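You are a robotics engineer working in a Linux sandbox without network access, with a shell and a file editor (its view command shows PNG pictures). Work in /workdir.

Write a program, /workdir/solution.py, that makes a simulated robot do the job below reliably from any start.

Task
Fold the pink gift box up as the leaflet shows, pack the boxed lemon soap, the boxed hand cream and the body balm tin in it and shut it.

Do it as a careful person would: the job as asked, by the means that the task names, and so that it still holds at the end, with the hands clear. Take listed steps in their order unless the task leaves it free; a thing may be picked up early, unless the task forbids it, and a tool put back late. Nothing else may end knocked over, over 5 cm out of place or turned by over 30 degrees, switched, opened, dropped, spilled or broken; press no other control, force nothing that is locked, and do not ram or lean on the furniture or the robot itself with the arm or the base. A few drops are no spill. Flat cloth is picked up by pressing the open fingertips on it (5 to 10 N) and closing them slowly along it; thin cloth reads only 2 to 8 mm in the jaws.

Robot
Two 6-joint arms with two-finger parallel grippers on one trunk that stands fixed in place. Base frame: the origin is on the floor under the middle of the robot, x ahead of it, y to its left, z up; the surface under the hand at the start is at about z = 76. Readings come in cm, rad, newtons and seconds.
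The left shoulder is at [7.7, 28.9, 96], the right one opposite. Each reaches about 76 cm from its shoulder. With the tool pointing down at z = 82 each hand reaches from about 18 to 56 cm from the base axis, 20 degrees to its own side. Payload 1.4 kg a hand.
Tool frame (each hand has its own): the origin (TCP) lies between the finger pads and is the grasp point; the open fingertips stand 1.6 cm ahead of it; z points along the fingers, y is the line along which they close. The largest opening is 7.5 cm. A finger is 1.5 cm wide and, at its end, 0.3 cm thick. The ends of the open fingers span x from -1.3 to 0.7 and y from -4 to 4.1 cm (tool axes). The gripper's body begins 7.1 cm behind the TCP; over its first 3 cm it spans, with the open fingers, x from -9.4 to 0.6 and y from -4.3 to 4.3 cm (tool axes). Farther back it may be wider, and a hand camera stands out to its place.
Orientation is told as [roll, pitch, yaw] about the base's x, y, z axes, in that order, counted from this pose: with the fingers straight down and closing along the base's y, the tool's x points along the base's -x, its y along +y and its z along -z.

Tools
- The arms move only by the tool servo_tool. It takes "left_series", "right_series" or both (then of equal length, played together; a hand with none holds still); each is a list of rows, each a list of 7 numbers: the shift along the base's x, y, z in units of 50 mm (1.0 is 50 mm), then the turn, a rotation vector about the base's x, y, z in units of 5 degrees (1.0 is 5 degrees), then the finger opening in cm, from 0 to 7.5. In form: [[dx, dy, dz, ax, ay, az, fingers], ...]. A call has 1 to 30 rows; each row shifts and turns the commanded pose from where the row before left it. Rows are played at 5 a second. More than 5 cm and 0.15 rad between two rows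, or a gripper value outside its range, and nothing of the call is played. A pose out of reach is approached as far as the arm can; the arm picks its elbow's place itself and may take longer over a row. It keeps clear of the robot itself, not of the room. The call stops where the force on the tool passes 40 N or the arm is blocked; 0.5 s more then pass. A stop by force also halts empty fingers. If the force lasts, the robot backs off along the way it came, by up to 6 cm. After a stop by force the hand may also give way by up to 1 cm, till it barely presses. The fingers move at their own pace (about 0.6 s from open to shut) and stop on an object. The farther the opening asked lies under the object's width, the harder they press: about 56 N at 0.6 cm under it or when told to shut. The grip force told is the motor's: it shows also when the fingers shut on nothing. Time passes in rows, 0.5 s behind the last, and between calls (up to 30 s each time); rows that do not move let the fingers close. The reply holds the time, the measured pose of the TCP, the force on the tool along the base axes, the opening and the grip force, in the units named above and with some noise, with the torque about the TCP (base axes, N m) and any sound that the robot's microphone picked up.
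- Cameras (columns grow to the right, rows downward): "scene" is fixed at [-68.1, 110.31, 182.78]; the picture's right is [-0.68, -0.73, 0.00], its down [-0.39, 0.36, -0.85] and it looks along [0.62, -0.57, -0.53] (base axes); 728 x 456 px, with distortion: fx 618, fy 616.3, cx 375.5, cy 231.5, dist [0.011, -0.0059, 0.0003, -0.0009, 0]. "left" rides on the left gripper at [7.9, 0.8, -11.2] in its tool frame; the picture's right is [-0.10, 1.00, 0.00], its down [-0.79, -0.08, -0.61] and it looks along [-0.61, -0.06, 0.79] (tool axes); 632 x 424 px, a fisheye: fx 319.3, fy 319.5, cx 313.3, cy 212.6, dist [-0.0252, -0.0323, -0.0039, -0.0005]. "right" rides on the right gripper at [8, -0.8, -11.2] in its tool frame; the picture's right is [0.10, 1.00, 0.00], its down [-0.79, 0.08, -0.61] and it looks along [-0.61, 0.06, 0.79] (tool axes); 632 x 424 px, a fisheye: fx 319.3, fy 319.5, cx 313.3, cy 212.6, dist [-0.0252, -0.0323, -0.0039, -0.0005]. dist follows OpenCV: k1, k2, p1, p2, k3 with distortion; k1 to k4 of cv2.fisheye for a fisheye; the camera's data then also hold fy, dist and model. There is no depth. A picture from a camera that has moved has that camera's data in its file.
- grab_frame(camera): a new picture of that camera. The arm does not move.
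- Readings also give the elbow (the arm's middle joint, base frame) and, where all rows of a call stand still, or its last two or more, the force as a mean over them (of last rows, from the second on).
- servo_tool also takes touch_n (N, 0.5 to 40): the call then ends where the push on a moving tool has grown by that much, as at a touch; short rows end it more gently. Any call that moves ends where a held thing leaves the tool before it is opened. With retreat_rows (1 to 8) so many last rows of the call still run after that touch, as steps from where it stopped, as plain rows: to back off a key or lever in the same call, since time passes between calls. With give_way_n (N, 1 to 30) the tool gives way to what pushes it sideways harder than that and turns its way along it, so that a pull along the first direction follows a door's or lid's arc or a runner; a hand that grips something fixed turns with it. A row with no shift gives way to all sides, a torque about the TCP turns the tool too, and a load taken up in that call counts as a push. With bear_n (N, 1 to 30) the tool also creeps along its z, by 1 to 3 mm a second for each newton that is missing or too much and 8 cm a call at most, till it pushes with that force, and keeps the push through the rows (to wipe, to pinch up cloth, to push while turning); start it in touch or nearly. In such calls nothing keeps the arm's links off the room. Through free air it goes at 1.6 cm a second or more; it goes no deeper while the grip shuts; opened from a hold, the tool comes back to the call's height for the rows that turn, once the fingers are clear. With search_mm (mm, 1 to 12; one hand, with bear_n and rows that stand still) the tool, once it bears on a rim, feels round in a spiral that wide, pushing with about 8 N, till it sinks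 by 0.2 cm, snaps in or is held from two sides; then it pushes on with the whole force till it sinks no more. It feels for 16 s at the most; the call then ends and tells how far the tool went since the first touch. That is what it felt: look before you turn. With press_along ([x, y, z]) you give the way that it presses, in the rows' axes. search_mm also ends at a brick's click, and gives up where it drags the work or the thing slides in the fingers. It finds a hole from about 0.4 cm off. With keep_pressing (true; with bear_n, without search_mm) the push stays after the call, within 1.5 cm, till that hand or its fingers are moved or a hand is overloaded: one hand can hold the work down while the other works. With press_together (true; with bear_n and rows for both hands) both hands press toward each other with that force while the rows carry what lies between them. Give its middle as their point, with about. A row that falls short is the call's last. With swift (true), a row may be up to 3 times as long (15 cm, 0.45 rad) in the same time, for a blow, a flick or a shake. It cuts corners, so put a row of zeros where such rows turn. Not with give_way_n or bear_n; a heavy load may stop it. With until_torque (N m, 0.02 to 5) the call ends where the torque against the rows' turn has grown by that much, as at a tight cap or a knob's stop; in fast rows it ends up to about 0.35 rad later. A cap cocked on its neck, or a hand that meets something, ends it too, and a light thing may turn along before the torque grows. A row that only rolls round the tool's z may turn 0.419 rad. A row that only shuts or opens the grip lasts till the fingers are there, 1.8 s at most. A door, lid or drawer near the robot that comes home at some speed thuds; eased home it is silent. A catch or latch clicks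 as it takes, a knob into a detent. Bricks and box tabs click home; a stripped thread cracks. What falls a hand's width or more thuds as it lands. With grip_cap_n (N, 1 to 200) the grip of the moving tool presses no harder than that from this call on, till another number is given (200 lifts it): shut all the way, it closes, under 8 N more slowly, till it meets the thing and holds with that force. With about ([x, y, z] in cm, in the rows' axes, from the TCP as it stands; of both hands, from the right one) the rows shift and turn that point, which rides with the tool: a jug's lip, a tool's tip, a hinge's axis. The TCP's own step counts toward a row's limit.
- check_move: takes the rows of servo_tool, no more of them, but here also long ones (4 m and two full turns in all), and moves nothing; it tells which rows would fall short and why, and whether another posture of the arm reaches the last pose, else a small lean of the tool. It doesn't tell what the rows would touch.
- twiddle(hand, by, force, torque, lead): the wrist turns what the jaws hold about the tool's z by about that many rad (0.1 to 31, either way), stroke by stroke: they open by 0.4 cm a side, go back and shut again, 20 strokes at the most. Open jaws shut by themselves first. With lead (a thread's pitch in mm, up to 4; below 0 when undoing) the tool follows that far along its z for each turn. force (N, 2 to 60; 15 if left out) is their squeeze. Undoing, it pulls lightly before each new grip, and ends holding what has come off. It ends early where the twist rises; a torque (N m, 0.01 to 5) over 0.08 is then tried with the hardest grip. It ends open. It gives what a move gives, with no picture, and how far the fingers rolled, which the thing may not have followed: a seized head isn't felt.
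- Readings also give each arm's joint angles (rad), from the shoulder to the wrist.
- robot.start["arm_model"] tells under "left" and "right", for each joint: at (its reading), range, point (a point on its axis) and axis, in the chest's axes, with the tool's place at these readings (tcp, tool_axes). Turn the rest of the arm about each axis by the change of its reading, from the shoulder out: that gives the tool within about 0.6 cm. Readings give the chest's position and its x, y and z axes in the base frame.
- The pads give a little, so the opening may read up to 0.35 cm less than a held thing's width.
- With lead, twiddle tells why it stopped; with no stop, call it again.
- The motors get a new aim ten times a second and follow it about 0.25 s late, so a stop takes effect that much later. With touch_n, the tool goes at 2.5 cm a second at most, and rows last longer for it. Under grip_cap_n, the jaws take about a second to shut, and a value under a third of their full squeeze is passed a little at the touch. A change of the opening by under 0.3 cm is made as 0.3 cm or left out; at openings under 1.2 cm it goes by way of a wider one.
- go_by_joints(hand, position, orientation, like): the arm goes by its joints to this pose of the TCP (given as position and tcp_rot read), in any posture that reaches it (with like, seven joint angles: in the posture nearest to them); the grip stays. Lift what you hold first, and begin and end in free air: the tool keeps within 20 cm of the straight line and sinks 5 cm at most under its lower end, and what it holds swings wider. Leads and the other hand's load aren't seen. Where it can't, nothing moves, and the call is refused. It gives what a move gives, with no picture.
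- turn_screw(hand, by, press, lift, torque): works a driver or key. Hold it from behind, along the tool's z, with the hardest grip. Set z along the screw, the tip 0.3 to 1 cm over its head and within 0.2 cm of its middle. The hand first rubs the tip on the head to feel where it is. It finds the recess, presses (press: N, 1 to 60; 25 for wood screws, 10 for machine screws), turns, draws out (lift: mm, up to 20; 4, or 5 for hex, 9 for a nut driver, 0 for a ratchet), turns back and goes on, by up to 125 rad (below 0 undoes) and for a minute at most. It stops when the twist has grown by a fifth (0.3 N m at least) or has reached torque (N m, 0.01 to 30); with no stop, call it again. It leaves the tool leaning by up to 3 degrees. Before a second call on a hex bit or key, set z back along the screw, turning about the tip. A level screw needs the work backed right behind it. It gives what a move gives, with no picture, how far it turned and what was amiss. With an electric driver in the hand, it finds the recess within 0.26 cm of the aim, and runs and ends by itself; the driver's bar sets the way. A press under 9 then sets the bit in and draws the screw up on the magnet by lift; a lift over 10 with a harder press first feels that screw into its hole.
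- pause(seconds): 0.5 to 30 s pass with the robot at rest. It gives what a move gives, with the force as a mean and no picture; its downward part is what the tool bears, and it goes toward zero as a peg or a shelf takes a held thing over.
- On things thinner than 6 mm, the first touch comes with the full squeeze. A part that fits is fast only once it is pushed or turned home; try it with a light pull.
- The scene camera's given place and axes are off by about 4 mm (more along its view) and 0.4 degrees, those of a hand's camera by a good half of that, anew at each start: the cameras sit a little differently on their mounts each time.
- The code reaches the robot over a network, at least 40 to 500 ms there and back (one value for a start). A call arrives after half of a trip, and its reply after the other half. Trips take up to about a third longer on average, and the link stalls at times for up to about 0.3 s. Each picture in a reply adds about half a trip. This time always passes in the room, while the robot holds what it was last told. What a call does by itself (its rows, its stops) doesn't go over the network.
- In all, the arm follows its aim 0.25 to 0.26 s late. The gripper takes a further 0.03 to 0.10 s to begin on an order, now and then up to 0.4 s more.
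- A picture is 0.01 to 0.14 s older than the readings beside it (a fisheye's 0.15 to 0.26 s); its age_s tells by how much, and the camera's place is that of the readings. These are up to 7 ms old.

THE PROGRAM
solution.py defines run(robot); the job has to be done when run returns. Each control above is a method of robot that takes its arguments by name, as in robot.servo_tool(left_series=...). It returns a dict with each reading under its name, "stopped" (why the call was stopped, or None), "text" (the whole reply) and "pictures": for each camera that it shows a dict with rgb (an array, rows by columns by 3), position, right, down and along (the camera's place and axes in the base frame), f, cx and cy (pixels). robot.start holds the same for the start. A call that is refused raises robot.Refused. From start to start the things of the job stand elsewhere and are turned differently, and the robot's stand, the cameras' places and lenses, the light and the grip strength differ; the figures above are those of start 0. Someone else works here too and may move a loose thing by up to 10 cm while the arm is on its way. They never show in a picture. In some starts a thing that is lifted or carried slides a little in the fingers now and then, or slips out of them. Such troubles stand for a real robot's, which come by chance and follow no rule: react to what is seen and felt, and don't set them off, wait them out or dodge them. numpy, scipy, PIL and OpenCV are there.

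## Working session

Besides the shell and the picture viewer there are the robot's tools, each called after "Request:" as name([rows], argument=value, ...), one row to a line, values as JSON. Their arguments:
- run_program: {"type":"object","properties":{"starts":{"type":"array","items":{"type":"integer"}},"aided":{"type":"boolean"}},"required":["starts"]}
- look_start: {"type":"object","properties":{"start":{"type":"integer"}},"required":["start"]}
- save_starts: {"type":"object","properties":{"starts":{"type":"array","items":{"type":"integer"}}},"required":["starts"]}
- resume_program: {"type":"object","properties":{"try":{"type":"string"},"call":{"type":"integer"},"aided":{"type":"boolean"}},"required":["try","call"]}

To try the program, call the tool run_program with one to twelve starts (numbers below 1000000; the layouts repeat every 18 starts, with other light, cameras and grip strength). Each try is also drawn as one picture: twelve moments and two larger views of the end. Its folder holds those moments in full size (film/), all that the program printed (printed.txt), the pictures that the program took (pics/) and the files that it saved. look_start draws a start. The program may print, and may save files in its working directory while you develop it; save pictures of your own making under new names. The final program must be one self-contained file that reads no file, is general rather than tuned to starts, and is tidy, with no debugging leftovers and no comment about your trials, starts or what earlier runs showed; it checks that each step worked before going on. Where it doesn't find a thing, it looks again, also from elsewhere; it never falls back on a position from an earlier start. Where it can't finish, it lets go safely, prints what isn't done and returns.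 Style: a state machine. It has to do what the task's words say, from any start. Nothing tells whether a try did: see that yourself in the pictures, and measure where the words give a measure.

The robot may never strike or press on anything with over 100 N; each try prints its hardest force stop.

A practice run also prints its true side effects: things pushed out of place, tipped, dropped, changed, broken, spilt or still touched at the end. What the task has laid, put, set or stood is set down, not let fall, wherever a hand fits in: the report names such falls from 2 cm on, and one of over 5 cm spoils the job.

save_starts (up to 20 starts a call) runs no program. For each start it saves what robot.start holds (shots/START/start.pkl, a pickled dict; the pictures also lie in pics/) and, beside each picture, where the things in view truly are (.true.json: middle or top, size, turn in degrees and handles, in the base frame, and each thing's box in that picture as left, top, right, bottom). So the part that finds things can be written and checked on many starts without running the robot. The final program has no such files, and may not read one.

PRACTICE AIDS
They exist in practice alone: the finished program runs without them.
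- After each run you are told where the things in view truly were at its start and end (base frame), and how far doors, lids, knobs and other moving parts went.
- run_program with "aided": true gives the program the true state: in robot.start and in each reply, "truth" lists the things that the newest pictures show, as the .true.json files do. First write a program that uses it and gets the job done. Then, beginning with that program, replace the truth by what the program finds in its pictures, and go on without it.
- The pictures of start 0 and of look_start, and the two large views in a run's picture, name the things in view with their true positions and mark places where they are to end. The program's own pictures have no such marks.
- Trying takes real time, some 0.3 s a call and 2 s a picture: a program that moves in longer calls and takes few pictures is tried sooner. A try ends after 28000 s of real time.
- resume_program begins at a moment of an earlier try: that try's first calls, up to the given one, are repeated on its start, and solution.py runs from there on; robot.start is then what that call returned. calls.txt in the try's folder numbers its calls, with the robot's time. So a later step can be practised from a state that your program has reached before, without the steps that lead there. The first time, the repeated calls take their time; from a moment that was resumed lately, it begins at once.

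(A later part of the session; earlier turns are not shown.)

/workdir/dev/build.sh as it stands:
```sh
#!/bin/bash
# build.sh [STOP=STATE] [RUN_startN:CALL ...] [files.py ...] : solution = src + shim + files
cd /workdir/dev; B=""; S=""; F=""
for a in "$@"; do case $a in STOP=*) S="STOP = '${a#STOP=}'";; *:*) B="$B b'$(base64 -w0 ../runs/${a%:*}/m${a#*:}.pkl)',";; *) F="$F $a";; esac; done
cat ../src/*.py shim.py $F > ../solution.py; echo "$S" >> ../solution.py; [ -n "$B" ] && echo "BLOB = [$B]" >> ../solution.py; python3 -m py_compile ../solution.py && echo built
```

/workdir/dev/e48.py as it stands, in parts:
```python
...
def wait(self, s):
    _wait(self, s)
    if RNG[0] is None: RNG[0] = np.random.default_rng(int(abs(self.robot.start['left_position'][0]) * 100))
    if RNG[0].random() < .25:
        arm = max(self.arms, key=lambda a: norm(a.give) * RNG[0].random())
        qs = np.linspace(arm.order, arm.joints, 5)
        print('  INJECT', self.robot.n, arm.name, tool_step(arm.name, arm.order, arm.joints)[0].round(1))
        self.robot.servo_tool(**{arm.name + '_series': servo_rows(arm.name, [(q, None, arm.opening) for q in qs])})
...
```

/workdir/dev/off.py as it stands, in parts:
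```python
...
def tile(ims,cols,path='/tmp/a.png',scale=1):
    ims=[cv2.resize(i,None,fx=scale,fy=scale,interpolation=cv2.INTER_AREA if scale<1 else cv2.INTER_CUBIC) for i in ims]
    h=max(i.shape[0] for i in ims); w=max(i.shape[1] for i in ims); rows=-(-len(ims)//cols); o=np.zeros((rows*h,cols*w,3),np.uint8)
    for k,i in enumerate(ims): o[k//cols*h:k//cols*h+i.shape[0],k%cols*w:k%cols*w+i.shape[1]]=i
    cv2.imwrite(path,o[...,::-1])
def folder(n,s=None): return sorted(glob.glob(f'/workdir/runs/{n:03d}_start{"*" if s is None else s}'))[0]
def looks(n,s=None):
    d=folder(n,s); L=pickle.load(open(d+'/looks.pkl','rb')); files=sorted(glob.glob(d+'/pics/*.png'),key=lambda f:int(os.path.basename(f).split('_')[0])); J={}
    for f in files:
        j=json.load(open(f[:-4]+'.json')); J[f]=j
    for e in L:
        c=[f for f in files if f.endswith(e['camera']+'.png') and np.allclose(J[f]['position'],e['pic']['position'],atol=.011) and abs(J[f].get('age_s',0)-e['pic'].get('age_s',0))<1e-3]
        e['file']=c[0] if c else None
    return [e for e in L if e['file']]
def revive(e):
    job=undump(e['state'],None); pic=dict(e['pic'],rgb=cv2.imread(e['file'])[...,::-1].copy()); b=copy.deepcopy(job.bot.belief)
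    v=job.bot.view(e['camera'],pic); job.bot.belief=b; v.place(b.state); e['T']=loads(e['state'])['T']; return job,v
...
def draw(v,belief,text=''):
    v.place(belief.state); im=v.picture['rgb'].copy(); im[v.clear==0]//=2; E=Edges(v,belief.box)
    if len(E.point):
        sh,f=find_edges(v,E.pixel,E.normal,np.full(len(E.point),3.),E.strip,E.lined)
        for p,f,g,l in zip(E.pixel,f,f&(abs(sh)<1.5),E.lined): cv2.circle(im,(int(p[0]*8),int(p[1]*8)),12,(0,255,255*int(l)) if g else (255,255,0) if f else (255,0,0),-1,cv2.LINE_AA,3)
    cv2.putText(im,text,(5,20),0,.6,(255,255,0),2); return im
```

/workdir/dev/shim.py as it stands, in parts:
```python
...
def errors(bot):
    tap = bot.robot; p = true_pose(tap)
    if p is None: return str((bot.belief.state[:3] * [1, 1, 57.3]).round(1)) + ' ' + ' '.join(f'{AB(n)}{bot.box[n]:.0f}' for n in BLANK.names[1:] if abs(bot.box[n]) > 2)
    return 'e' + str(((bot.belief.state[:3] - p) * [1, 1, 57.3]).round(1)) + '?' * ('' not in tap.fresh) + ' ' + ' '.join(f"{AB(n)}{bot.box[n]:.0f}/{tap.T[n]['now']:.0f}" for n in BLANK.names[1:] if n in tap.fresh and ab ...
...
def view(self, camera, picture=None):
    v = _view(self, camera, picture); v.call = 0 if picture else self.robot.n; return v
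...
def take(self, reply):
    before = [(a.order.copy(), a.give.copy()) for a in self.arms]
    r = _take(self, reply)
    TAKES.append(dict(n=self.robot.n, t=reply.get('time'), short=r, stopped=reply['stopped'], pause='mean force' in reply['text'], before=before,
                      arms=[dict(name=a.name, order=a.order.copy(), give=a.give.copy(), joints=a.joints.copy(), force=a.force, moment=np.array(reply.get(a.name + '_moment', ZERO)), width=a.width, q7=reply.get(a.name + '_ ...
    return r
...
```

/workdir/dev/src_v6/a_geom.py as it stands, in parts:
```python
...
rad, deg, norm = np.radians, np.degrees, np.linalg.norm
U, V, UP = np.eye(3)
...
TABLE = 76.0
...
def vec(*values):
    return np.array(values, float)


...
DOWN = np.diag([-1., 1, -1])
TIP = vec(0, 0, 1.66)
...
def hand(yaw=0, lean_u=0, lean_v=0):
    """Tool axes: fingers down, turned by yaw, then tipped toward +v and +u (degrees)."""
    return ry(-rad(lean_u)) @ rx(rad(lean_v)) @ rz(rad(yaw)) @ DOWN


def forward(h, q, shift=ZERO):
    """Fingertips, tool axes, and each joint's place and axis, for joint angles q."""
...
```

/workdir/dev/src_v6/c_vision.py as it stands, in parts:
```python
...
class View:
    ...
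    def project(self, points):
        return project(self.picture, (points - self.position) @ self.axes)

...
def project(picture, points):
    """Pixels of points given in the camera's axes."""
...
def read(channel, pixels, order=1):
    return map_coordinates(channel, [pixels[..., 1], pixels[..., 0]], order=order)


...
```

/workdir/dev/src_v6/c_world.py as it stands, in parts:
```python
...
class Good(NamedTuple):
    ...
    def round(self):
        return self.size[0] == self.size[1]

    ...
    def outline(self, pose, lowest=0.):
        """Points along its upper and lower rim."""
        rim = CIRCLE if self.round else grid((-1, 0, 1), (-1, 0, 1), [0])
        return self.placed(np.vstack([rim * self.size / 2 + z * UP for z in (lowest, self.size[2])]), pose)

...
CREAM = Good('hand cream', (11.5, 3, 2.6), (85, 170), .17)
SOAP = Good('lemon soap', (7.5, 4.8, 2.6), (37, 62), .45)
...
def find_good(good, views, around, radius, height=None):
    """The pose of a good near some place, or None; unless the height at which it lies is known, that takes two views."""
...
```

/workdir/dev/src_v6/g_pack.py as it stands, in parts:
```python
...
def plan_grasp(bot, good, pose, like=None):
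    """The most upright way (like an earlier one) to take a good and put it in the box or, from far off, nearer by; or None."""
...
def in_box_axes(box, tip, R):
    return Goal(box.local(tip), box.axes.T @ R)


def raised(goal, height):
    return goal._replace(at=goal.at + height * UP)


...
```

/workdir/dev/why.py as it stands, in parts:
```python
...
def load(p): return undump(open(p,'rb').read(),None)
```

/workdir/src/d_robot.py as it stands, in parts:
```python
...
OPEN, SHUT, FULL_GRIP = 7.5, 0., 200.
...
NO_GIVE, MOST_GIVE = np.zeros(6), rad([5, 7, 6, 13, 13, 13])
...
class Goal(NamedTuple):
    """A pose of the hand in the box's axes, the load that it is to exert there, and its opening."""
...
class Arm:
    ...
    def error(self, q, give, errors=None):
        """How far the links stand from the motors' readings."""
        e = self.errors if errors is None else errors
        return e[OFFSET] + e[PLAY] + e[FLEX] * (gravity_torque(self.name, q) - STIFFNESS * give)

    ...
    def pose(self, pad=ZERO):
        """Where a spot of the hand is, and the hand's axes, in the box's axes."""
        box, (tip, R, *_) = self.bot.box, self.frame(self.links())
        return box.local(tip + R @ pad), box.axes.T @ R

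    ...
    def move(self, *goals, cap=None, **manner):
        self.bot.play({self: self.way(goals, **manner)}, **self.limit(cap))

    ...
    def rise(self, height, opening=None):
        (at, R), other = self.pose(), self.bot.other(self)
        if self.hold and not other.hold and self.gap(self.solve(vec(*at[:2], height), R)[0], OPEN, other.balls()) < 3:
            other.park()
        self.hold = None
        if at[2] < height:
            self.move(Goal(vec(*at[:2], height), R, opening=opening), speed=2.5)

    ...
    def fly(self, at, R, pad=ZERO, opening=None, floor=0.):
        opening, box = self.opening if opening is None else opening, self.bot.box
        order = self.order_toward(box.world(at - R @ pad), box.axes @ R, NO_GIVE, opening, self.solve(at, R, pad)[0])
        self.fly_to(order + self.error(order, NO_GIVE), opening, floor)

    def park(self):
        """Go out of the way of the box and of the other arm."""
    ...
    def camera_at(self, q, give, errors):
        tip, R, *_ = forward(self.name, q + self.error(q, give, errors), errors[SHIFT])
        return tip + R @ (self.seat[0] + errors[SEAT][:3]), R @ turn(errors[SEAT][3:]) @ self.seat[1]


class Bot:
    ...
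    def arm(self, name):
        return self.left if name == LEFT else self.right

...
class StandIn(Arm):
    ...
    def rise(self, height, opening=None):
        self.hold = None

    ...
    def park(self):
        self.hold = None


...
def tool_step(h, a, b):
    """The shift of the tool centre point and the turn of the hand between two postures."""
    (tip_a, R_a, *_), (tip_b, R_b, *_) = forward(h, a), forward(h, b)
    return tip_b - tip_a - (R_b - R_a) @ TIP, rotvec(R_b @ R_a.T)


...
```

```bash
cd /workdir; cat src/b_box.py | sed -n 95,202p; grep -n "^def \|^[A-Z_, ]* = " src/e_fold.py src/f_lid.py
```

```text
        self.state = state[:BOX_SIZE].copy()
        self.place, self.axes = np.r_[state[:2], TABLE], rz(state[2])

    def __getitem__(self, name):
        return deg(self.state[crease_index(name)])

    def moved(self, pose):
        return Box(np.r_[pose, self.state[3:]])

    def world(self, points):
        return self.place + np.asarray(points, float) @ self.axes.T

    def local(self, points):
        return (points - self.place) @ self.axes

    def frames(self):
        """Each panel's turn and shift from the flat blank to the robot's base frame."""
        R, t = [self.axes @ rx(-rad(self['base']))], [self.world(tilted(self['base'], HALF_CARD * UP))]
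        for i, angle in enumerate(self.state[4:], 1):
            fold, up = turn(angle * BLANK.axis[i]), BLANK.parent[i]
            R.append(R[up] @ fold)
            t.append(t[up] + R[up] @ (BLANK.crease[i] - fold @ BLANK.crease[i]))
        return np.array(R), np.array(t)

    def middle(self, name):
        (R, t), i = self.frames(), BLANK.names.index(name)
        return R[i] @ BLANK.rim[BLANK.rim_panel == i].mean(0) + t[i]

    def surface(self, rims=False):
        """Points on the card."""
        points, panel = BLANK.face, BLANK.face_panel
        if rims:
            points, panel = np.vstack([points, BLANK.rim[::2]]), np.r_[panel, BLANK.rim_panel[::2]]
        R, t = self.frames()
        return np.einsum('nij,nj->ni', R[panel], points) + t[panel]


def tilted(degrees, point):
    """A point of the box when that is tipped up about its lower front edge."""
    return FRONT_EDGE + rx(-rad(degrees)) @ (point - FRONT_EDGE)


def first_hits(frames, origin, points):
    """Where the ray from the origin through each point meets each panel (1 is at the point)."""
    R, t = frames
    start = np.einsum('pji,pj->pi', R, origin - t)
    ray = np.einsum('pji,nj->npi', R, points - origin)
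    reach = -start[:, 2] / np.where(np.abs(ray[..., 2]) < 1e-9, 1e-9, ray[..., 2])
    spot = start[:, :2] + reach[..., None] * ray[..., :2]
    inside = (np.einsum('pkj,npj->npk', BLANK.sides[..., :2], spot) + BLANK.sides[..., 2] <= .02).all(2)
    return np.where(inside & (reach > 0), reach, np.inf)


# ---------------------------------------------------------------- what is believed

# An arm's errors: each joint's offset, its flex under load and its play, the camera's seat, the arm's shift.
OFFSET, FLEX, PLAY, SEAT, SHIFT = slice(0, 6), slice(6, 12), slice(12, 18), slice(18, 24), slice(24, 27)
ARM_MEAN = np.r_[np.zeros(6), rad([0, .05, .06, .5, .5, .5]), np.zeros(15)]
ARM_SPREAD = np.r_[rad([.5, .5, .5, 2.5, 2.2, 2.7]), rad([.02, .04, .07, .3, .3, .2]), rad([.2, .12, .12, .2, .2, .2]),
                   .22, .2, .25, rad([.22, .22, .22]), .3, .3, .3]
PART = {LEFT: BOX_SIZE + np.arange(27), RIGHT: BOX_SIZE + 27 + np.arange(27)}
POSE = np.arange(3)


class Belief:
    """One Gaussian over the box's state and the errors of both arms."""

    def __init__(self):
        self.state = np.r_[np.zeros(BOX_SIZE), ARM_MEAN, ARM_MEAN]
        root = np.diag(np.r_[3, 3, .1, np.full(BOX_SIZE - 3, .002), ARM_SPREAD, ARM_SPREAD])
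        for part in PART.values():  # the wrist's offsets turn the hand but hardly move its fingertips
            root[part[0]] += .38 * root[part[4]]
            root[part[SHIFT][0]] += 24 * root[part[3]]
        self.cov = root @ root.T

    @property
    def box(self):
        return Box(self.state)

    def spread(self, name):
        return deg(np.sqrt(self.cov[crease_index(name), crease_index(name)]))

    def reset(self, index, value, spread):
        self.state[index] = value
        self.cov[index], self.cov[:, index] = 0, 0
        self.cov[index, index] = np.square(spread)

    def measure(self, index, value, cov):
        gain = self.cov[:, index] @ np.linalg.inv(self.cov[np.ix_(index, index)] + cov)
        self.state, self.cov = self.state + gain @ (value - self.state[index]), self.cov - gain @ self.cov[index]

    def expect(self, name, angle=None, spread=2.):
        """Say at what angle a crease should now stand, and how sure that is (degrees)."""
        self.reset(crease_index(name), rad(self.box[name] if angle is None else angle), rad(spread))

    def loosen(self, shift=.6, degrees=2., creases=1.):
        """The box has been handled and may have given way by so much."""
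        bent = np.abs(self.state[3:BOX_SIZE]) > rad(2)
        index = np.arange(BOX_SIZE)
        self.cov[index, index] += np.r_[shift, shift, rad(degrees), rad(creases) * (bent + .1)] ** 2

    def fade(self, h, kept):
        """An arm has moved, so less is known of its play."""
        index = PART[h][PLAY]
        self.state[index] *= kept
        self.cov[index] *= kept
        self.cov[:, index] *= kept
        self.cov[index, index] += (1 - kept ** 2) * ARM_SPREAD[PLAY] ** 2
src/e_fold.py:5:def finger_toward(R, toward, opening):
src/e_fold.py:10:def pinch(arm, what):
src/e_fold.py:16:def hold_down(arm, u, v, force, R=None):
src/e_fold.py:19:        R = hand(-90 * SIDE[arm.name], 0, -35 * SIDE[arm.name]) if R is None else R
src/e_fold.py:29:def drag_blank(bot, name, u, travel):
src/e_fold.py:45:def take_side(arm, su, grasp):
src/e_fold.py:54:def shift_box(arm, grasp, pose, tilt=0.):
src/e_fold.py:65:def release_side(arm):
src/e_fold.py:74:def side_arm(bot, su):
src/e_fold.py:78:def carry_box(bot, name, su, pose):
src/e_fold.py:88:def loosen_far_side(bot):
src/e_fold.py:113:def loosen_near_side(bot, most=45):
src/e_fold.py:119:        R = ry(-rad(angle))
src/e_fold.py:136:def hold_for_side(bot, su):
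src/e_fold.py:144:def room_to_lean(bot):
src/e_fold.py:149:def lift_side(bot, su):
src/e_fold.py:153:    R = hand(-90 * s, -10 if su == FAR else 3 + 7 * room_to_lean(bot), -30 * s)
src/e_fold.py:174:def crease_side(bot, su, extra=0.):
src/e_fold.py:178:    R = hand(20, 0, 10) if su == FAR else hand(-90, 15 * room_to_lean(bot), -20)
src/e_fold.py:201:def ear_arm(bot, sv):
src/e_fold.py:205:def turn_ear(bot, su, sv, most, rest=88):
src/e_fold.py:240:FRONT_CREASE = vec(0, 8.65, HALF_CARD)
src/e_fold.py:241:FRONT_PANELS = ('front wall', 'wall top', 'inner wall')
src/e_fold.py:244:def rising(angle):
src/e_fold.py:248:def on_inner_wall(wall, bend, distance, u):
src/e_fold.py:253:def inner_bend(box):
src/e_fold.py:257:def expect_front(belief, wall, bend, spread):
src/e_fold.py:262:def loosen_front(bot):
src/e_fold.py:285:def prefold_front(bot):
src/e_fold.py:305:        R = hand(0, 0, max(-35, wall + bend - 90))
src/e_fold.py:320:def fork(wall, bend, u, moment):
src/e_fold.py:333:def roll_front(bot):
src/e_fold.py:359:def click_front(bot):
src/e_fold.py:381:def level_wall_top(bot):
src/f_lid.py:5:LID_PANELS = ('back wall', 'lid', 'flap')
src/f_lid.py:6:TRAY_GRASP, LID_VIEW = Goal(vec(-SIDE_CREASE, 4, 2.8), hand(-90, 0, -27)), Goal(vec(-2, 12, 14), hand(0, 0, -38))
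src/f_lid.py:7:BEHIND_WALL, UPPER_FINGER, LOWER_FINGER = vec(2, -8.9, 3.3), finger_toward(hand(), V, 7.26), finger_toward(hand(), -V, 7.)
src/f_lid.py:10:def lid_frame(wall, lid):
src/f_lid.py:15:def hold_tray(bot, pose=None, tilt=0.):
src/f_lid.py:27:def raise_lid(bot):
src/f_lid.py:55:def fold_wing(bot, su, most=158):
src/f_lid.py:86:def fold_flap(bot, most=108):
src/f_lid.py:93:        R = np.array([-U, np.cross(out, U), -out]).T @ ry(rad(-25))
src/f_lid.py:114:def lid_is_down(box):
src/f_lid.py:118:def expect_lid(belief, angles, spread):
src/f_lid.py:123:def bring_lid_over(bot):
src/f_lid.py:144:def shut_lid(bot):
src/f_lid.py:180:def lid_stays_shut(bot):
```

```bash
cd /workdir/dev; export OMP_NUM_THREADS=1; cat e48.py; grep -n "resync\|inject\|TEXT" ../runs/107_start107/log.txt | tail -12; cat > /tmp/t.py <<'E'
exec(open('/workdir/dev/off.py').read())
T=pickle.load(open(folder(107,107)+'/takes.pkl','rb'))
for t in T:
    if t['n'] in (515,533,552,554,556,558,560,576,578,584,585,587,588,589):
        a=t['arms'][1]
        print(t['n'], 'q',deg(a['joints']).round(0),'give',deg(a['order']-a['joints']).round(1),'F',a['force'].round(0),'tip',forward('right',a['joints'])[0].round(1), a['q7'])
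L=looks(107,107)
for e in L:
    if e['call'] in (516,534,555,577,586): print(e['call'], e['pic']['age_s'], e['pic']['position'])
E
python3 /tmp/t.py; grep -E "^ *(553|554|555|556|576|577|584|585|586)\b" ../runs/107_start107/calls.txt | cut -c1-250
```

```text
_wait = Bot.wait
RNG = [None]
def wait(self, s):
    _wait(self, s)
    if RNG[0] is None: RNG[0] = np.random.default_rng(int(abs(self.robot.start['left_position'][0]) * 100))
    if RNG[0].random() < .25:
        arm = max(self.arms, key=lambda a: norm(a.give) * RNG[0].random())
        qs = np.linspace(arm.order, arm.joints, 5)
        print('  INJECT', self.robot.n, arm.name, tool_step(arm.name, arm.order, arm.joints)[0].round(1))
        self.robot.servo_tool(**{arm.name + '_series': servo_rows(arm.name, [(q, None, arm.opening) for q in qs])})
Bot.wait = wait
26:  TEXT 40 resync right [-2.2 -0.9 -3.3] 2.2
32:  TEXT 54 resync right [-4.1 -1.7 -5.2] 2.2
58:  TEXT 120 resync right [-5.  -0.5 -4.6] 2.2
82:  TEXT 174 resync right [-4.8 -3.8 -4. ] 2.2
101:  TEXT 222 resync right [-1.6 -1.7 -2.9] 2.2
153:  TEXT 404 heard: click, click
166:  TEXT 426 resync left [-1.8  1.  -6.1] 2.2
515 q [ 20.  64.  35.  64.  91. -80.] give [ 0.2  0.9  0.9 -0.8  0.4  0.4] F [-2. -1.  0.] tip [ 61.9 -14.9  84.9] [0.342, 1.117, 0.0, 0.613, 1.11, 1.585, -1.396]
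533 q [  12.   66.   37.   65.  108. -108.] give [-0.1  0.4  1.5 -1.1  1.   0.7] F [-5. -1. -1.] tip [ 64.3 -27.8  84.4] [0.201, 1.152, 0.0, 0.641, 1.14, 1.88, -1.878]
552 q [ 40.  26. 106.  41.  70. 107.] give [ 0.  -1.3  2.5 -2.5 -0.1  0.8] F [-1. -0. -1.] tip [30.   3.8 84.9] [0.705, 0.459, 0.0, 1.847, 0.707, 1.225, 1.868]
554 q [ 26.  70.  22.  68.  93. 107.] give [-0.3 -4.3 12.3 -7.   0.1  0.7] F [-3. -1. -0.] tip [60.1 -0.2 86.1] [0.454, 1.229, 0.0, 0.38, 1.185, 1.628, 1.873]
556 q [25. 55. 39. 66. 98. 87.] give [-0.6 -3.7  7.1 -5.7 -0.1  0.4] F [6. 3. 1.] tip [57.  -3.7 91.2] [0.443, 0.951, 0.0, 0.682, 1.147, 1.71, 1.515]
558 q [ 31.  27.  97.  18. 109.  88.] give [-0.2 -1.1  3.  -3.7 -0.4  0.4] F [ 2.  1. -1.] tip [53.2 -4.  90.5] [0.536, 0.469, 0.0, 1.688, 0.309, 1.904, 1.531]
560 q [ 45.  46.  63.  34. 117. -20.] give [ 0.1  1.   0.2 -0.1 -0.1  0.7] F [-1. -2.  0.] tip [52.8  3.2 90.8] [0.784, 0.806, 0.0, 1.105, 0.595, 2.039, -0.342]
576 q [ 26.  67.  29.  67.  93. 105.] give [-0.5 -2.7  9.4 -5.4 -0.7  1.1] F [-4. -1.  0.] tip [58.6 -0.6 85.6] [0.456, 1.168, 0.0, 0.501, 1.166, 1.621, 1.838]
578 q [25. 57. 32. 68. 98. 86.] give [-0.2 -3.7  9.3 -5.7 -0.1  0.5] F [2. 1. 2.] tip [58.4 -3.9 92.4] [0.433, 1.0, 0.0, 0.557, 1.185, 1.709, 1.51]
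584 q [28. 66. 33. 65. 96. 98.] give [-0.4 -2.8  7.2 -4.9 -0.7  0.9] F [-3. -2. -1.] tip [57.4 -0.1 84.6] [0.485, 1.147, 0.0, 0.565, 1.131, 1.67, 1.714]
585 q [ 26.  67.  30.  67.  94. 109.] give [-0.4 -2.4  7.4 -5.  -0.7  1.1] F [2. 1. 0.] tip [58.3 -0.9 84.9] [0.457, 1.164, 0.0, 0.525, 1.175, 1.637, 1.895]
587 q [ 24.  66.  39.  57.  87. 106.] give [-0.5 -2.1  6.7 -5.2 -0.8  0.5] F [2. 1. 0.] tip [58.8 -0.8 81.7] [0.422, 1.157, 0.0, 0.689, 0.993, 1.525, 1.852]
588 q [ 24.  66.  41.  56.  87. 106.] give [-0.5 -1.9  5.5 -4.6 -0.7  0.4] F [-6. -3.  1.] tip [58.8 -0.9 81.3] [0.419, 1.155, 0.0, 0.71, 0.972, 1.522, 1.843]
589 q [ 24.  67.  44.  51.  87. 106.] give [-0.5 -1.6  5.6 -4.6 -0.8  0.3] F [1. 0. 1.] tip [59.2 -0.7 79.5] [0.419, 1.171, 0.0, 0.759, 0.892, 1.524, 1.843]
516 0.186 [ 60.31 -23.82  96.85]
534 0.166 [ 64.94 -30.93  99.2 ]
555 0.178 [53.83  6.22 98.37]
577 0.164 [52.56  5.94 97.65]
586 0.196 [53.02  6.03 97.23]
553 1019.3 s grab_frame
554 1025.0 s servo_tool
555 1025.0 s grab_frame
556 1027.8 s servo_tool
576 1078.1 s servo_tool
577 1078.2 s grab_frame
584 1097.2 s servo_tool
585 1098.4 s servo_tool
586 1098.5 s grab_frame
```

```bash
cd /workdir/dev; export OMP_NUM_THREADS=1; grep -n "INJECT" ../runs/107_start107/log.txt; cat > /tmp/t.py <<'E'
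exec(open('/workdir/dev/off.py').read())
T=pickle.load(open(folder(107,107)+'/takes.pkl','rb'))
for t in T:
    if 500<t['n']<606 :
        a=t['arms'][1]; s,w=tool_step('right',a['joints'],a['order'])
        print(t['n'], 'q3 %.0f'%deg(a['joints'][2]),'off',s.round(1),deg(w).round(0),'F',a['force'].round(0),'tip',forward('right',a['joints'])[0].round(1))
E
python3 /tmp/t.py
```

```text
22:  INJECT 37 right [2.5 1.1 4.3]
28:  INJECT 51 right [4.  1.3 5.2]
52:  INJECT 115 right [4.8 0.9 3.7]
75:  INJECT 170 right [4.7 3.9 4.9]
95:  INJECT 215 right [1.8 1.8 2.7]
161:  INJECT 416 left [ 2.  -1.   6.8]
501 q3 132 off [-0.  -0.2 -0.5] [1. 0. 0.] F [-1.  1.  0.] tip [ 32.4 -29.6  90. ]
502 q3 132 off [ 0.  -0.2 -0.5] [1. 0. 0.] F [1. 1. 0.] tip [ 32.4 -29.5  90. ]
503 q3 123 off [-0.  -0.4 -0.5] [-1.  0.  0.] F [-1. -2.  1.] tip [ 32.6 -25.8  88.1]
504 q3 123 off [-0.1 -0.5 -0.5] [-1.  0.  0.] F [ 1. -1.  1.] tip [ 32.7 -25.8  88.1]
505 q3 128 off [-0.2 -0.5 -0.6] [ 1. -0. -0.] F [ 1.  2. -1.] tip [ 33.5 -25.3  93.2]
506 q3 128 off [-0.2 -0.3 -0.6] [ 1.  0. -0.] F [1. 0. 0.] tip [ 33.6 -25.4  93.3]
507 q3 120 off [-0.  -0.3 -0.3] [ 1. -0. -1.] F [-0. -0. -1.] tip [ 30.8 -24.9  98.3]
509 q3 95 off [-0.  -0.2 -0.8] [ 1.  1. -1.] F [-1.  0. -1.] tip [ 32.1 -38.   97.9]
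510 q3 95 off [-0.  -0.2 -0.8] [ 1.  1. -1.] F [-0.  1. -1.] tip [ 32.1 -38.   97.9]
511 q3 95 off [-0.  -0.2 -0.8] [ 1.  1. -1.] F [-2. -0. -0.] tip [ 32.1 -38.   97.9]
512 q3 95 off [-0.  -0.2 -0.8] [ 1.  1. -1.] F [-0.  0. -1.] tip [ 32.1 -38.   97.9]
514 q3 95 off [-0.  -0.2 -0.8] [ 1.  1. -1.] F [-1.  0. -1.] tip [ 32.2 -38.   97.9]
515 q3 35 off [-0.2  0.  -1.2] [-1.  1. -0.] F [-2. -1.  0.] tip [ 61.9 -14.9  84.9]
517 q3 39 off [-0.3 -0.4 -1.3] [-0.  1. -1.] F [ 1. -0.  2.] tip [ 62.3 -14.2  81.2]
518 q3 39 off [-0.2 -0.3 -1.1] [ 0.  1. -1.] F [2. 1. 0.] tip [ 62.2 -14.8  80.9]
519 q3 42 off [-0.2 -0.4 -1.4] [-0.  1. -1.] F [-2. -0.  0.] tip [ 62.3 -14.7  78.8]
520 q3 41 off [-0.1 -0.3 -1. ] [-0.  1. -1.] F [-1. -0.  0.] tip [ 62.2 -14.7  78.5]
521 q3 40 off [ 0.4 -0.1  0.4] [-0. -1. -1.] F [ 1.  1. -2.] tip [ 61.9 -14.6  80.7]
522 q3 46 off [-0.  -0.   0.2] [-0. -1. -1.] F [4. 1. 1.] tip [ 59.5 -13.3  84.8]
523 q3 79 off [-0.  -0.1 -1.1] [-1.  1. -1.] F [0. 1. 0.] tip [37.1  0.3 85.5]
525 q3 80 off [ 0.  -0.2 -1.1] [-1.  1. -1.] F [-3. -3.  1.] tip [36.9  0.2 83.5]
526 q3 82 off [-0.2 -0.3 -1.3] [-0.  1. -1.] F [0. 1. 0.] tip [37.1  0.2 80.6]
527 q3 84 off [ 0.1  0.  -0.6] [ 0.  0. -1.] F [-0. -1. -1.] tip [36.7 -0.2 79.8]
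528 q3 85 off [-0.1 -0.2 -1.1] [-0.  1. -1.] F [-2. -2.  1.] tip [37.2  0.4 78. ]
529 q3 86 off [-0.1 -0.3 -1.1] [-1.  1. -1.] F [-1. -2.  1.] tip [37.1  0.3 77.4]
530 q3 86 off [-0.2 -0.3 -1.1] [-1.  1. -1.] F [-1. -0.  0.] tip [37.1  0.3 77.5]
531 q3 79 off [ 0.1  0.2 -0.1] [ 0. -0. -0.] F [ 1.  1. -2.] tip [36.9 -0.  84.6]
533 q3 37 off [-0.2 -0.4 -0.9] [-1.  0. -1.] F [-5. -1. -1.] tip [ 64.3 -27.8  84.4]
535 q3 44 off [-0.1 -0.3 -0.1] [-1. -0. -1.] F [ 6.  1. -0.] tip [ 63.9 -28.1  80.2]
536 q3 43 off [ 0.  -0.3  0. ] [-1. -1. -1.] F [ 4.  1. -0.] tip [ 64.1 -28.   80.9]
537 q3 44 off [-0.2 -0.3 -1.2] [-1.  0. -1.] F [-3.  0.  1.] tip [ 64.5 -27.9  79.8]
538 q3 47 off [ 0.  -0.3 -1. ] [-1. -0. -1.] F [-5. -2.  1.] tip [ 64.  -27.9  78.2]
539 q3 44 off [-0.3 -0.4 -1.4] [-1.  1. -1.] F [-5. -2.  1.] tip [ 64.6 -27.9  78.9]
540 q3 43 off [-0.2 -0.3 -1.3] [-0.  0. -1.] F [-3. -1.  0.] tip [ 64.4 -28.   78.8]
541 q3 42 off [0.3 0.  0.6] [-0. -2. -1.] F [5. 2. 0.] tip [ 63.9 -27.9  80.4]
542 q3 49 off [-0.1 -0.1  0.4] [-1. -1. -1.] F [ 3.  0. -1.] tip [ 62.  -25.8  84.5]
543 q3 95 off [-0.3  0.2  0.1] [ 2. -0. -1.] F [ 2.  1. -0.] tip [37.6  8.7 92.6]
544 q3 106 off [-0.3 -0.2 -1. ] [ 1.  1. -1.] F [1. 1. 0.] tip [30.1  3.9 85.7]
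546 q3 109 off [-0.1 -0.2 -0.9] [ 1.  1. -1.] F [-0.  0.  1.] tip [29.7  3.6 83.8]
547 q3 111 off [-0.1 -0.3 -1.1] [ 1.  1. -1.] F [-0. -1.  0.] tip [29.8  3.8 80.9]
548 q3 111 off [-0.1 -0.4 -1.1] [ 1.  0. -1.] F [ 1.  1. -0.] tip [29.9  3.7 80.8]
549 q3 114 off [-0.1 -0.4 -1.6] [-0.  0. -1.] F [1. 0. 2.] tip [29.9  3.6 78.3]
550 q3 113 off [ 0.1 -0.4 -2. ] [-1. -0. -1.] F [-2. -1.  5.] tip [29.7  3.7 78.2]
551 q3 113 off [-0.1 -0.3 -1.4] [-0. -0. -1.] F [-0.  0.  2.] tip [29.9  3.6 77.5]
552 q3 106 off [-0.2 -0.2 -0.1] [ 1. -1. -1.] F [-1. -0. -1.] tip [30.   3.8 84.9]
554 q3 22 off [-0.4 -0.6 -1.8] [-0.  1. -1.] F [-3. -1. -0.] tip [60.1 -0.2 86.1]
556 q3 39 off [ 0.4 -0.4  0.2] [ 1. -2. -1.] F [6. 3. 1.] tip [57.  -3.7 91.2]
558 q3 97 off [-0.1 -0.1 -0.1] [ 1. -1. -0.] F [ 2.  1. -1.] tip [53.2 -4.  90.5]
560 q3 63 off [-0.2  0.  -1.1] [-0.  1. -0.] F [-1. -2.  0.] tip [52.8  3.2 90.8]
562 q3 41 off [-0.1 -0.3 -1.3] [-1.  1. -1.] F [3. 2. 0.] tip [55.  -0.4 90.4]
563 q3 46 off [-0.  -0.4 -1.2] [-1.  1. -1.] F [4. 4. 1.] tip [54.7 -0.7 87.4]
564 q3 51 off [ 0.  -0.3 -0.5] [ 0. -0. -2.] F [ 1.  2. -0.] tip [54.8 -0.9 84.3]
565 q3 52 off [ 0.1 -0.1  0.3] [ 1. -1. -1.] F [ 1.  0. -1.] tip [54.8 -0.8 84.4]
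566 q3 52 off [-0.   0.   0.3] [ 0. -1. -1.] F [ 0. -0. -1.] tip [55.1 -0.8 85.2]
567 q3 79 off [ 0.1 -0.   0. ] [ 0. -1. -1.] F [ 3.  1. -0.] tip [47.9 -1.7 77.4]
568 q3 69 off [-0.  -0.1  0.4] [ 0. -1. -1.] F [-1. -1. -0.] tip [49.8 -0.7 86.5]
569 q3 65 off [ 0.2 -0.3 -0.1] [ 1. -1. -1.] F [ 2.  1. -0.] tip [49.1 -3.5 89.1]
570 q3 64 off [ 0.2 -0.2  0.3] [ 1. -1. -1.] F [-1.  0. -1.] tip [53.1 -3.9 91. ]
572 q3 32 off [-0.2 -0.  -1.2] [ 0.  1. -0.] F [-5. -4. -2.] tip [54.  -0.3 92.9]
574 q3 106 off [-0.  -0.4 -0.3] [ 1. -1. -1.] F [ 3.  2. -1.] tip [49.  -3.7 90.6]
576 q3 29 off [-0.5 -0.6 -1.9] [ 0.  1. -1.] F [-4. -1.  0.] tip [58.6 -0.6 85.6]
578 q3 32 off [-0.3 -0.3 -0.9] [ 0. -0. -1.] F [2. 1. 2.] tip [58.4 -3.9 92.4]
580 q3 95 off [-0.  -0.1 -0.1] [ 1. -1. -0.] F [1. 1. 0.] tip [53.9 -4.  90.5]
582 q3 60 off [-0.2 -0.2 -1.3] [-0.  1. -0.] F [2. 2. 1.] tip [53.4  3.3 90.9]
584 q3 33 off [-0.  -0.3 -0.6] [ 1. -0. -1.] F [-3. -2. -1.] tip [57.4 -0.1 84.6]
585 q3 30 off [-0.1 -0.3 -1.1] [ 1.  0. -1.] F [2. 1. 0.] tip [58.3 -0.9 84.9]
587 q3 39 off [-0.1 -0.4 -1. ] [ 1. -0. -1.] F [2. 1. 0.] tip [58.8 -0.8 81.7]
588 q3 41 off [ 0.1 -0.3 -0.5] [ 1. -1. -1.] F [-6. -3.  1.] tip [58.8 -0.9 81.3]
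589 q3 44 off [-0.1 -0.4 -0.9] [ 1. -0. -1.] F [1. 0. 1.] tip [59.2 -0.7 79.5]
590 q3 44 off [-0.1 -0.4 -0.7] [ 1. -0. -1.] F [3. 2. 0.] tip [59.  -0.8 78.9]
591 q3 45 off [ 0.1 -0.3 -0.5] [ 1. -1. -1.] F [-2.  1. -1.] tip [58.8 -0.9 78.7]
592 q3 34 off [-0.2 -0.2 -1. ] [ 0.  0. -1.] F [-6. -2. -0.] tip [59.  -0.7 82.4]
593 q3 48 off [ 0.2  0.1 -0.1] [ 1. -2. -1.] F [ 5.  1. -0.] tip [55.5 -0.9 85.4]
594 q3 96 off [-0.2 -0.1 -0.1] [ 1. -0. -0.] F [ 3.  2. -1.] tip [29.3 -3.4 84.3]
596 q3 98 off [-0.2 -0.1 -0.2] [ 1.  0. -1.] F [ 0.  1. -0.] tip [29.3 -3.2 83.4]
597 q3 101 off [-0.5 -0.3 -1.1] [ 0.  1. -1.] F [-1. -1.  0.] tip [29.7 -2.9 81.3]
598 q3 102 off [-0.3 -0.2 -0.8] [ 1.  1. -1.] F [-2. -1.  1.] tip [29.1 -3.3 79.9]
599 q3 103 off [-0.3 -0.3 -1.1] [ 1.  1. -1.] F [-0.  0.  0.] tip [29.4 -3.  77.6]
600 q3 103 off [-0.4 -0.4 -1.3] [ 0.  1. -1.] F [-0.  1.  2.] tip [29.5 -3.1 77.4]
601 q3 104 off [-0.3 -0.2 -1.1] [ 0.  1. -1.] F [-0. -1.  1.] tip [29.4 -3.2 77.1]
602 q3 97 off [ 0.3  0.2 -0. ] [ 1. -1. -0.] F [ 1.  0. -2.] tip [29.  -3.5 84.2]
604 q3 95 off [-0.4 -0.3 -0.5] [ 0.  0. -1.] F [2. 0. 0.] tip [ 32.5 -37.7  97.7]
605 q3 95 off [-0.3 -0.3 -0.5] [ 0.  0. -1.] F [ 2. -0.  0.] tip [ 32.5 -37.8  97.6]
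```

```bash
cd /workdir/dev; export OMP_NUM_THREADS=1; cat > /tmp/t.py <<'E'
exec(open('/workdir/dev/off.py').read())
T={t['n']:t for t in pickle.load(open(folder(107,107)+'/takes.pkl','rb'))}
L=looks(107,107); ims=[]
for e in L:
    if e['call'] in (516,534,555,557,561,577,586):
        job,v=revive(e); arm=job.bot.right; t=T[e['call']-1]['arms'][1]
        p,R=arm.camera_at(t['joints'],NO_GIVE,np.zeros(27))
        print(e['call'], 'moved', (np.array(e['pic']['position'])-p).round(2), 'err', deg(arm.error(t['joints'],t['order']-t['joints'])).round(1), 'nogive',deg(arm.error(t['joints'],NO_GIVE)).round(1))
        if e['call'] in (516,555,577,586):
            b=copy.deepcopy(job.bot.belief); im=draw(v,b,str(e['call']))
            so=[x for k,x in e['T'].items() if ('soap' if e['call']>520 else 'cream') in k][0]; G=SOAP if e['call']>520 else CREAM
            for p in v.project(G.outline(vec(*so['centre'][:2],77,rad(so['yaw'])))): cv2.circle(im,(int(p[0]),int(p[1])),2,(255,0,255),-1)
            ims.append(im)
print(deg(job.bot.right.errors[:18]).round(2), job.bot.right.errors[18:].round(3))
tile(ims,2)
E
python3 /tmp/t.py
```

```text
516 moved [-0.15 -0.09 -0.24] err [-0.1  0.4  0.3  3.7  0.2 -3.8] nogive [-0.1  0.4  0.3  3.7  0.2 -3.8]
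534 moved [-0.09 -0.09 -0.  ] err [-0.1  0.4  0.2  3.8  0.1 -3.9] nogive [-0.1  0.4  0.2  3.7  0.2 -3.9]
555 moved [-0.   -0.08  0.15] err [-0.1  0.8  0.1  4.4  0.3 -3.9] nogive [-0.1  0.5  0.2  3.8  0.3 -3.8]
557 moved [ 0.04 -0.06  0.04] err [-0.1  0.7  0.2  4.4  0.3 -3.9] nogive [-0.1  0.5  0.2  3.9  0.3 -3.8]
561 moved [-0.09 -0.03 -0.04] err [-0.1  0.3  0.2  4.   0.2 -3.8] nogive [-0.1  0.4  0.2  4.   0.2 -3.8]
577 moved [ 0.   -0.06 -0.1 ] err [-0.1  0.7  0.2  4.4  0.3 -4. ] nogive [-0.1  0.5  0.3  3.8  0.3 -3.8]
586 moved [ 0.07 -0.01  0.01] err [-0.1  0.6  0.1  4.5  0.3 -4. ] nogive [-0.1  0.5  0.1  3.9  0.3 -3.8]
[-0.11 -0.21  0.07  3.69  0.28 -3.82  0.04  0.05  0.    0.6   0.3   0.62 -0.02 -0.01 -0.01 -0.03  0.01 -0.01] [ 0.19  0.08 -0.17  0.    0.    0.    1.56  0.03 -0.27]
```

View /tmp/a.png

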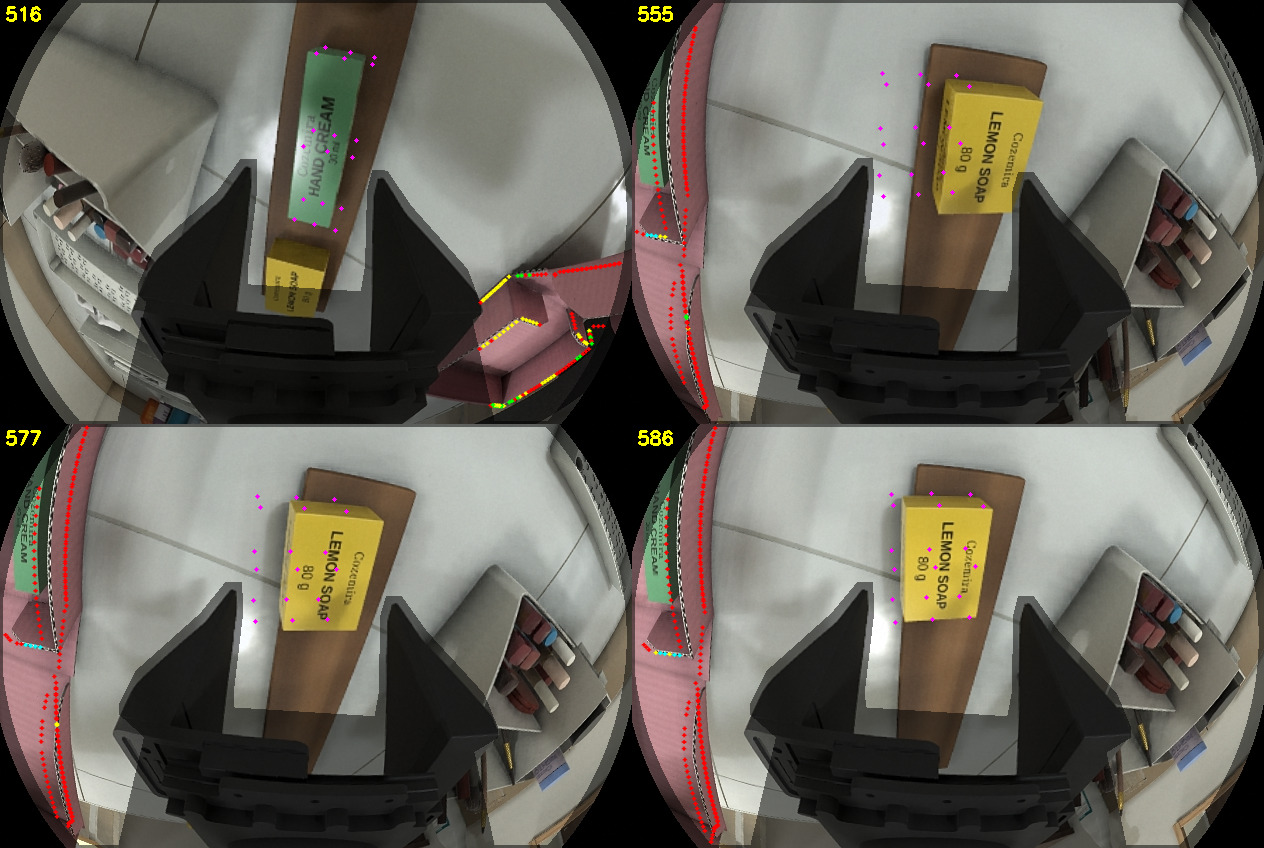

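```bash
cd /workdir/dev; cat > e49.py <<'E'
def main(job):
    bot = job.bot; good = SOAP
    grasp = plan_grasp(bot, good, job.goods[good]); arm = grasp.arm
    T = [v for k, v in bot.robot.T.items() if good.name in k][0]
    for k in range(3):
        arm.fly(*raised(in_box_axes(job.box, grasp.tip, grasp.R), 5)[:2], opening=OPEN)
        for j in range(3):
            v = bot.view(arm.name); p = find_good(good, [v], job.goods[good], 14, TABLE + 1)
            print(k, j, 't', bot.robot.t, 'age', v.picture['age_s'], 'cam', np.array(v.picture['position']), 'soap', p, T['centre'], 'q', deg(arm.joints).round(), deg(arm.order - arm.joints).round(1))
            if j: bot.wait(.5)
        arm.move(raised(Goal(*arm.pose()), 2))
        if k == 0: arm.fly(vec(-3, -3, 10), hand(-90))
        else: arm.park()
E
./build.sh 107_start107:553 e49.py
```

```text
built
```

Request:
resume_program(try="107_start107", call=553, aided=true)

```text
start 107: the program ran to its end; ended at 1068 s after 25 calls; force stops 0; side effects: none; picture: runs/108_start107/film.png
truly, at the start (base frame, cm): pink gift box middle [38.4, -7.7, 76.1], turned -173.0 degrees; boxed lemon soap middle [59.6, -1.6, 78.3], turned -79.0 degrees; pink gift box inside top [38.4, -7.8, 76.3], turned -173.0 degrees; boxed hand cream middle [61.8, -15.4, 78.3], turned -79.0 degrees; body balm tin middle [63.9, -27.7, 78.2], turned -81.0 degrees; pink gift box right lid wing middle [30.4, -31.0, 76.1], turned to 0.0 degrees (shut 90.0, open 0.0); pink gift box right back ear middle [28.1, -20.1, 76.1], turned to 0.0 degrees (shut 90.0, open 0.0); pink gift box lid middle [40.9, -29.4, 76.1], turned to 0.0 degrees (shut 90.0, open 0.0); pink gift box back wall middle [39.7, -18.8, 76.1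], turned to -0.0 degrees (shut 90.0, open 0.0); pink gift box right front ear middle [25.5, 2.2, 76.1], turned to -0.0 degrees (shut 90.0, open 0.0); pink gift box wall top middle [36.7, 6.4, 76.1], turned to -0.0 degrees (shut 90.0, open 0.0); pink gift box inner wall middle [36.4, 9.2, 76.1], turned to -0.0 degrees (shut 90.0, open 0.0); pink gift box front wall middle [37.1, 3.5, 76.1], turned to -0.0 degrees (shut 90.0, open 0.0); pink gift box lid flap middle [42.1, -39.6, 76.1], turned to 0.0 degrees (shut 90.0, open 0.0); pink gift box right side middle [26.7, -9.0, 76.1], turned to 0.0 degrees (shut 90.0, open 0.0); pink gift box left lid wing middle [51.6, -28.5, 76.1], turned to 0.0 degrees (shut 90.0, open 0.0)
truly, at the end (base frame, cm): pink gift box middle [32.7, -1.0, 76.1], turned 177.0 degrees; boxed lemon soap middle [59.6, -1.6, 78.3], turned -79.0 degrees; pink gift box inside top [32.7, -1.2, 76.3], turned 177.0 degrees; boxed hand cream middle [37.7, -1.4, 77.6], turned -92.0 degrees; body balm tin middle [30.1, 1.7, 77.5], turned 94.0 degrees; pink gift box lid flap middle [31.5, -27.2, 90.6], turned to 53.3 degrees (shut 90.0, open 0.0); pink gift box lid middle [31.8, -20.5, 83.8], turned to -0.7 degrees (shut 90.0, open 0.0); pink gift box wall top middle [33.1, 7.3, 81.3], turned to 82.1 degrees (shut 90.0, open 0.0); pink gift box left lid wing middle [40.6, -20.0, 85.6], turned to 89.3 degrees (shut 90.0, open 0.0); pink gift box right front ear middle [27.0, 7.6, 78.7], turned to 89.6 degrees (shut 90.0, open 0.0); pink gift box right lid wing middle [23.1, -19.2, 85.6], turned to 88.3 degrees (shut 90.0, open 0.0); pink gift box front wall middle [33.1, 7.7, 78.7], turned to 89.5 degrees (shut 90.0, open 0.0); pink gift box inner wall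 middle [33.1, 7.0, 78.8], turned to 97.1 degrees (shut 90.0, open 0.0); pink gift box left front ear middle [39.4, 7.0, 78.8], turned to 89.6 degrees (shut 90.0, open 0.0); pink gift box right side middle [23.6, -0.6, 78.7], turned to 90.9 degrees (shut 90.0, open 0.0); pink gift box back wall middle [32.2, -11.7, 77.6], turned to 35.6 degrees (shut 90.0, open 0.0)
truly, parts that move: pink gift box right lid wing turns from 90 (shut) to 0 (open) degrees: 0 at the start, 0 to 152.7 on the way, 88.3 at the end; pink gift box right back ear turns from 90 (shut) to 0 (open) degrees: 0 at the start, -21.7 to 150.8 on the way, 87.3 at the end; pink gift box lid turns from 90 (shut) to 0 (open) degrees: 0 at the start, -3.1 to 12.4 on the way, -0.7 at the end; pink gift box back wall turns from 90 (shut) to 0 (open) degrees: -0 at the start, -1.9 to 38.5 on the way, 35.6 at the end; pink gift box right front ear turns from 90 (shut) to 0 (open) degrees: -0 at the start, -21.7 to 150.1 on the way, 89.6 at the end; pink gift box wall top turns from 90 (shut) to 0 (open) degrees: -0 at the start, -0.5 to 82.7 on the way, 82.1 at the end; pink gift box inner wall turns from 90 (shut) to 0 (open) degrees: -0 at the start, -0 to 128.2 on the way, 97.1 at the end; pink gift box front wall turns from 90 (shut) to 0 (open) degrees: -0 at the start, -0.1 to 90.6 on the way, 89.5 at the end
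```

```bash
cd /workdir; cat runs/108_start107/log.txt | cut -c1-260
```

```text
0 0 t 1024.8 age 0.171 cam [53.88  6.25 98.66] soap None [59.6, -1.6, 78.3] q [ 26.  70.  21.  68.  93. 107.] [-0.4 -4.5 13.3 -7.4 -0.1  1.1]
0 1 t 1024.8 age 0.195 cam [53.81  6.21 99.04] soap None [59.6, -1.6, 78.3] q [ 26.  70.  21.  68.  93. 107.] [-0.4 -4.5 13.3 -7.4 -0.1  1.1]
0 2 t 1026.3 age 0.174 cam [53.09  5.85 95.43] soap None [59.6, -1.6, 78.3] q [ 26.  70.  27.  68.  93. 107.] [-0.3 -4.   7.2 -7.2 -0.   1. ]
  TEXT 559 stopped (right hand): the arm was blocked (hand on something outside); the  [4.0, 7.48] [1. 5.]
1 0 t 1039.8 age 0.171 cam [53.58  5.78 97.24] soap [60.31 -1.58 77.03  1.75] [59.6, -1.6, 78.3] q [ 26.  64.  36.  60.  93. 108.] [-0.1  1.7 -1.6  1.1  0.3 -0.1]
1 1 t 1039.8 age 0.165 cam [53.55  5.78 97.14] soap [60.24 -1.54 77.05  1.75] [59.6, -1.6, 78.3] q [ 26.  64.  36.  60.  93. 108.] [-0.1  1.7 -1.6  1.1  0.3 -0.1]
1 2 t 1041.1 age 0.171 cam [53.59  5.8  97.2 ] soap [60.21 -1.52 77.03  1.75] [59.6, -1.6, 78.3] q [ 26.  64.  37.  59.  93. 108.] [-0.1  2.  -2.6  1.4  0.3 -0.1]
2 0 t 1056.7 age 0.173 cam [54.01  5.71 96.99] soap [60.14 -1.07 76.87  1.76] [59.6, -1.6, 78.3] q [ 25.  66.  33.  61.  93. 108.] [ 0.3 -0.   1.3 -0.3  0.1  0.2]
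2 1 t 1056.7 age 0.178 cam [53.98  5.73 96.9 ] soap [59.92 -1.22 76.94  1.76] [59.6, -1.6, 78.3] q [ 25.  66.  33.  61.  93. 108.] [ 0.3 -0.   1.3 -0.3  0.1  0.2]
2 2 t 1058.0 age 0.18 cam [53.96  5.75 96.88] soap [60.14 -1.18 77.03  1.76] [59.6, -1.6, 78.3] q [ 25.  66.  34.  61.  93. 108.] [ 0.2 -0.   0.8 -0.1  0.1  0.2]
END PACK calls 578 sim 1068 real 30 fw90 wt82 iw97 bw36 f53 Fs89? Ffe90 Fbe86? Fw89 Ns91 Nfe90 Nbe87? Nw88
```

```bash
cd /workdir/dev; grep -l go_by_joints *.py; cat > e49.py <<'E'
def off(arm):
    s, w = tool_step(arm.name, arm.joints, arm.order); return f'{arm.name[0]} off {s.round(2)} {deg(w).round(1)} F {arm.force.round()} g {arm.width}'
def sync(arm):
    bot = arm.bot; tip, R, *_ = forward(arm.name, arm.order); t = bot.robot.t
    r = bot.robot.go_by_joints(hand=arm.name, position=(tip - R @ TIP).tolist(), orientation=Rotation.from_matrix(R @ DOWN.T).as_euler('xyz').tolist(), like=np.insert(arm.order, 2, 0).tolist())
    bot.take(r); print('sync', bot.robot.t - t, r['text'][:300].replace('\n', ' | ')); print('   ', *map(off, bot.arms))
def main(job):
    bot = job.bot; good = SOAP
    grasp = plan_grasp(bot, good, job.goods[good]); arm = grasp.arm
    arm.park(); print(*map(off, bot.arms))
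    left = bot.left
    left.fly(vec(0, 16, 4), hand(), opening=SHUT); left.move(Goal(vec(0, 16, 0), hand(), -12 * UP)); bot.wait(1); print(*map(off, bot.arms))
    sync(arm); bot.wait(1); print(*map(off, bot.arms))
    left.move(Goal(vec(0, 16, 0), hand(), -12.5 * UP)); print(*map(off, bot.arms))
    left.rise(5); left.park(); print(*map(off, bot.arms))
    arm.fly(vec(-3, 3, 9), hand(90)); print(*map(off, bot.arms))
    T = [v for k, v in bot.robot.T.items() if good.name in k][0]
    for k in range(2):
        arm.fly(*raised(in_box_axes(job.box, grasp.tip, grasp.R), 5)[:2], opening=OPEN)
        for j in range(3):
            v = bot.view(arm.name); p = find_good(good, [v], job.goods[good], 14, TABLE + 1)
            print(k, j, 't', bot.robot.t, 'age', v.picture['age_s'], 'cam', np.array(v.picture['position']), 'soap', p, T['centre'], 'q', deg(arm.joints).round(), deg(arm.order - arm.joints).round(1))
            if j: bot.wait(.5)
        arm.move(raised(Goal(*arm.pose()), 2))
        arm.fly(vec(-3, -3, 10), hand(-90))
    arm.park(); print(*map(off, bot.arms)); sync(arm); sync(left)
E
./build.sh 107_start107:553 e49.py
```

```text
built
```

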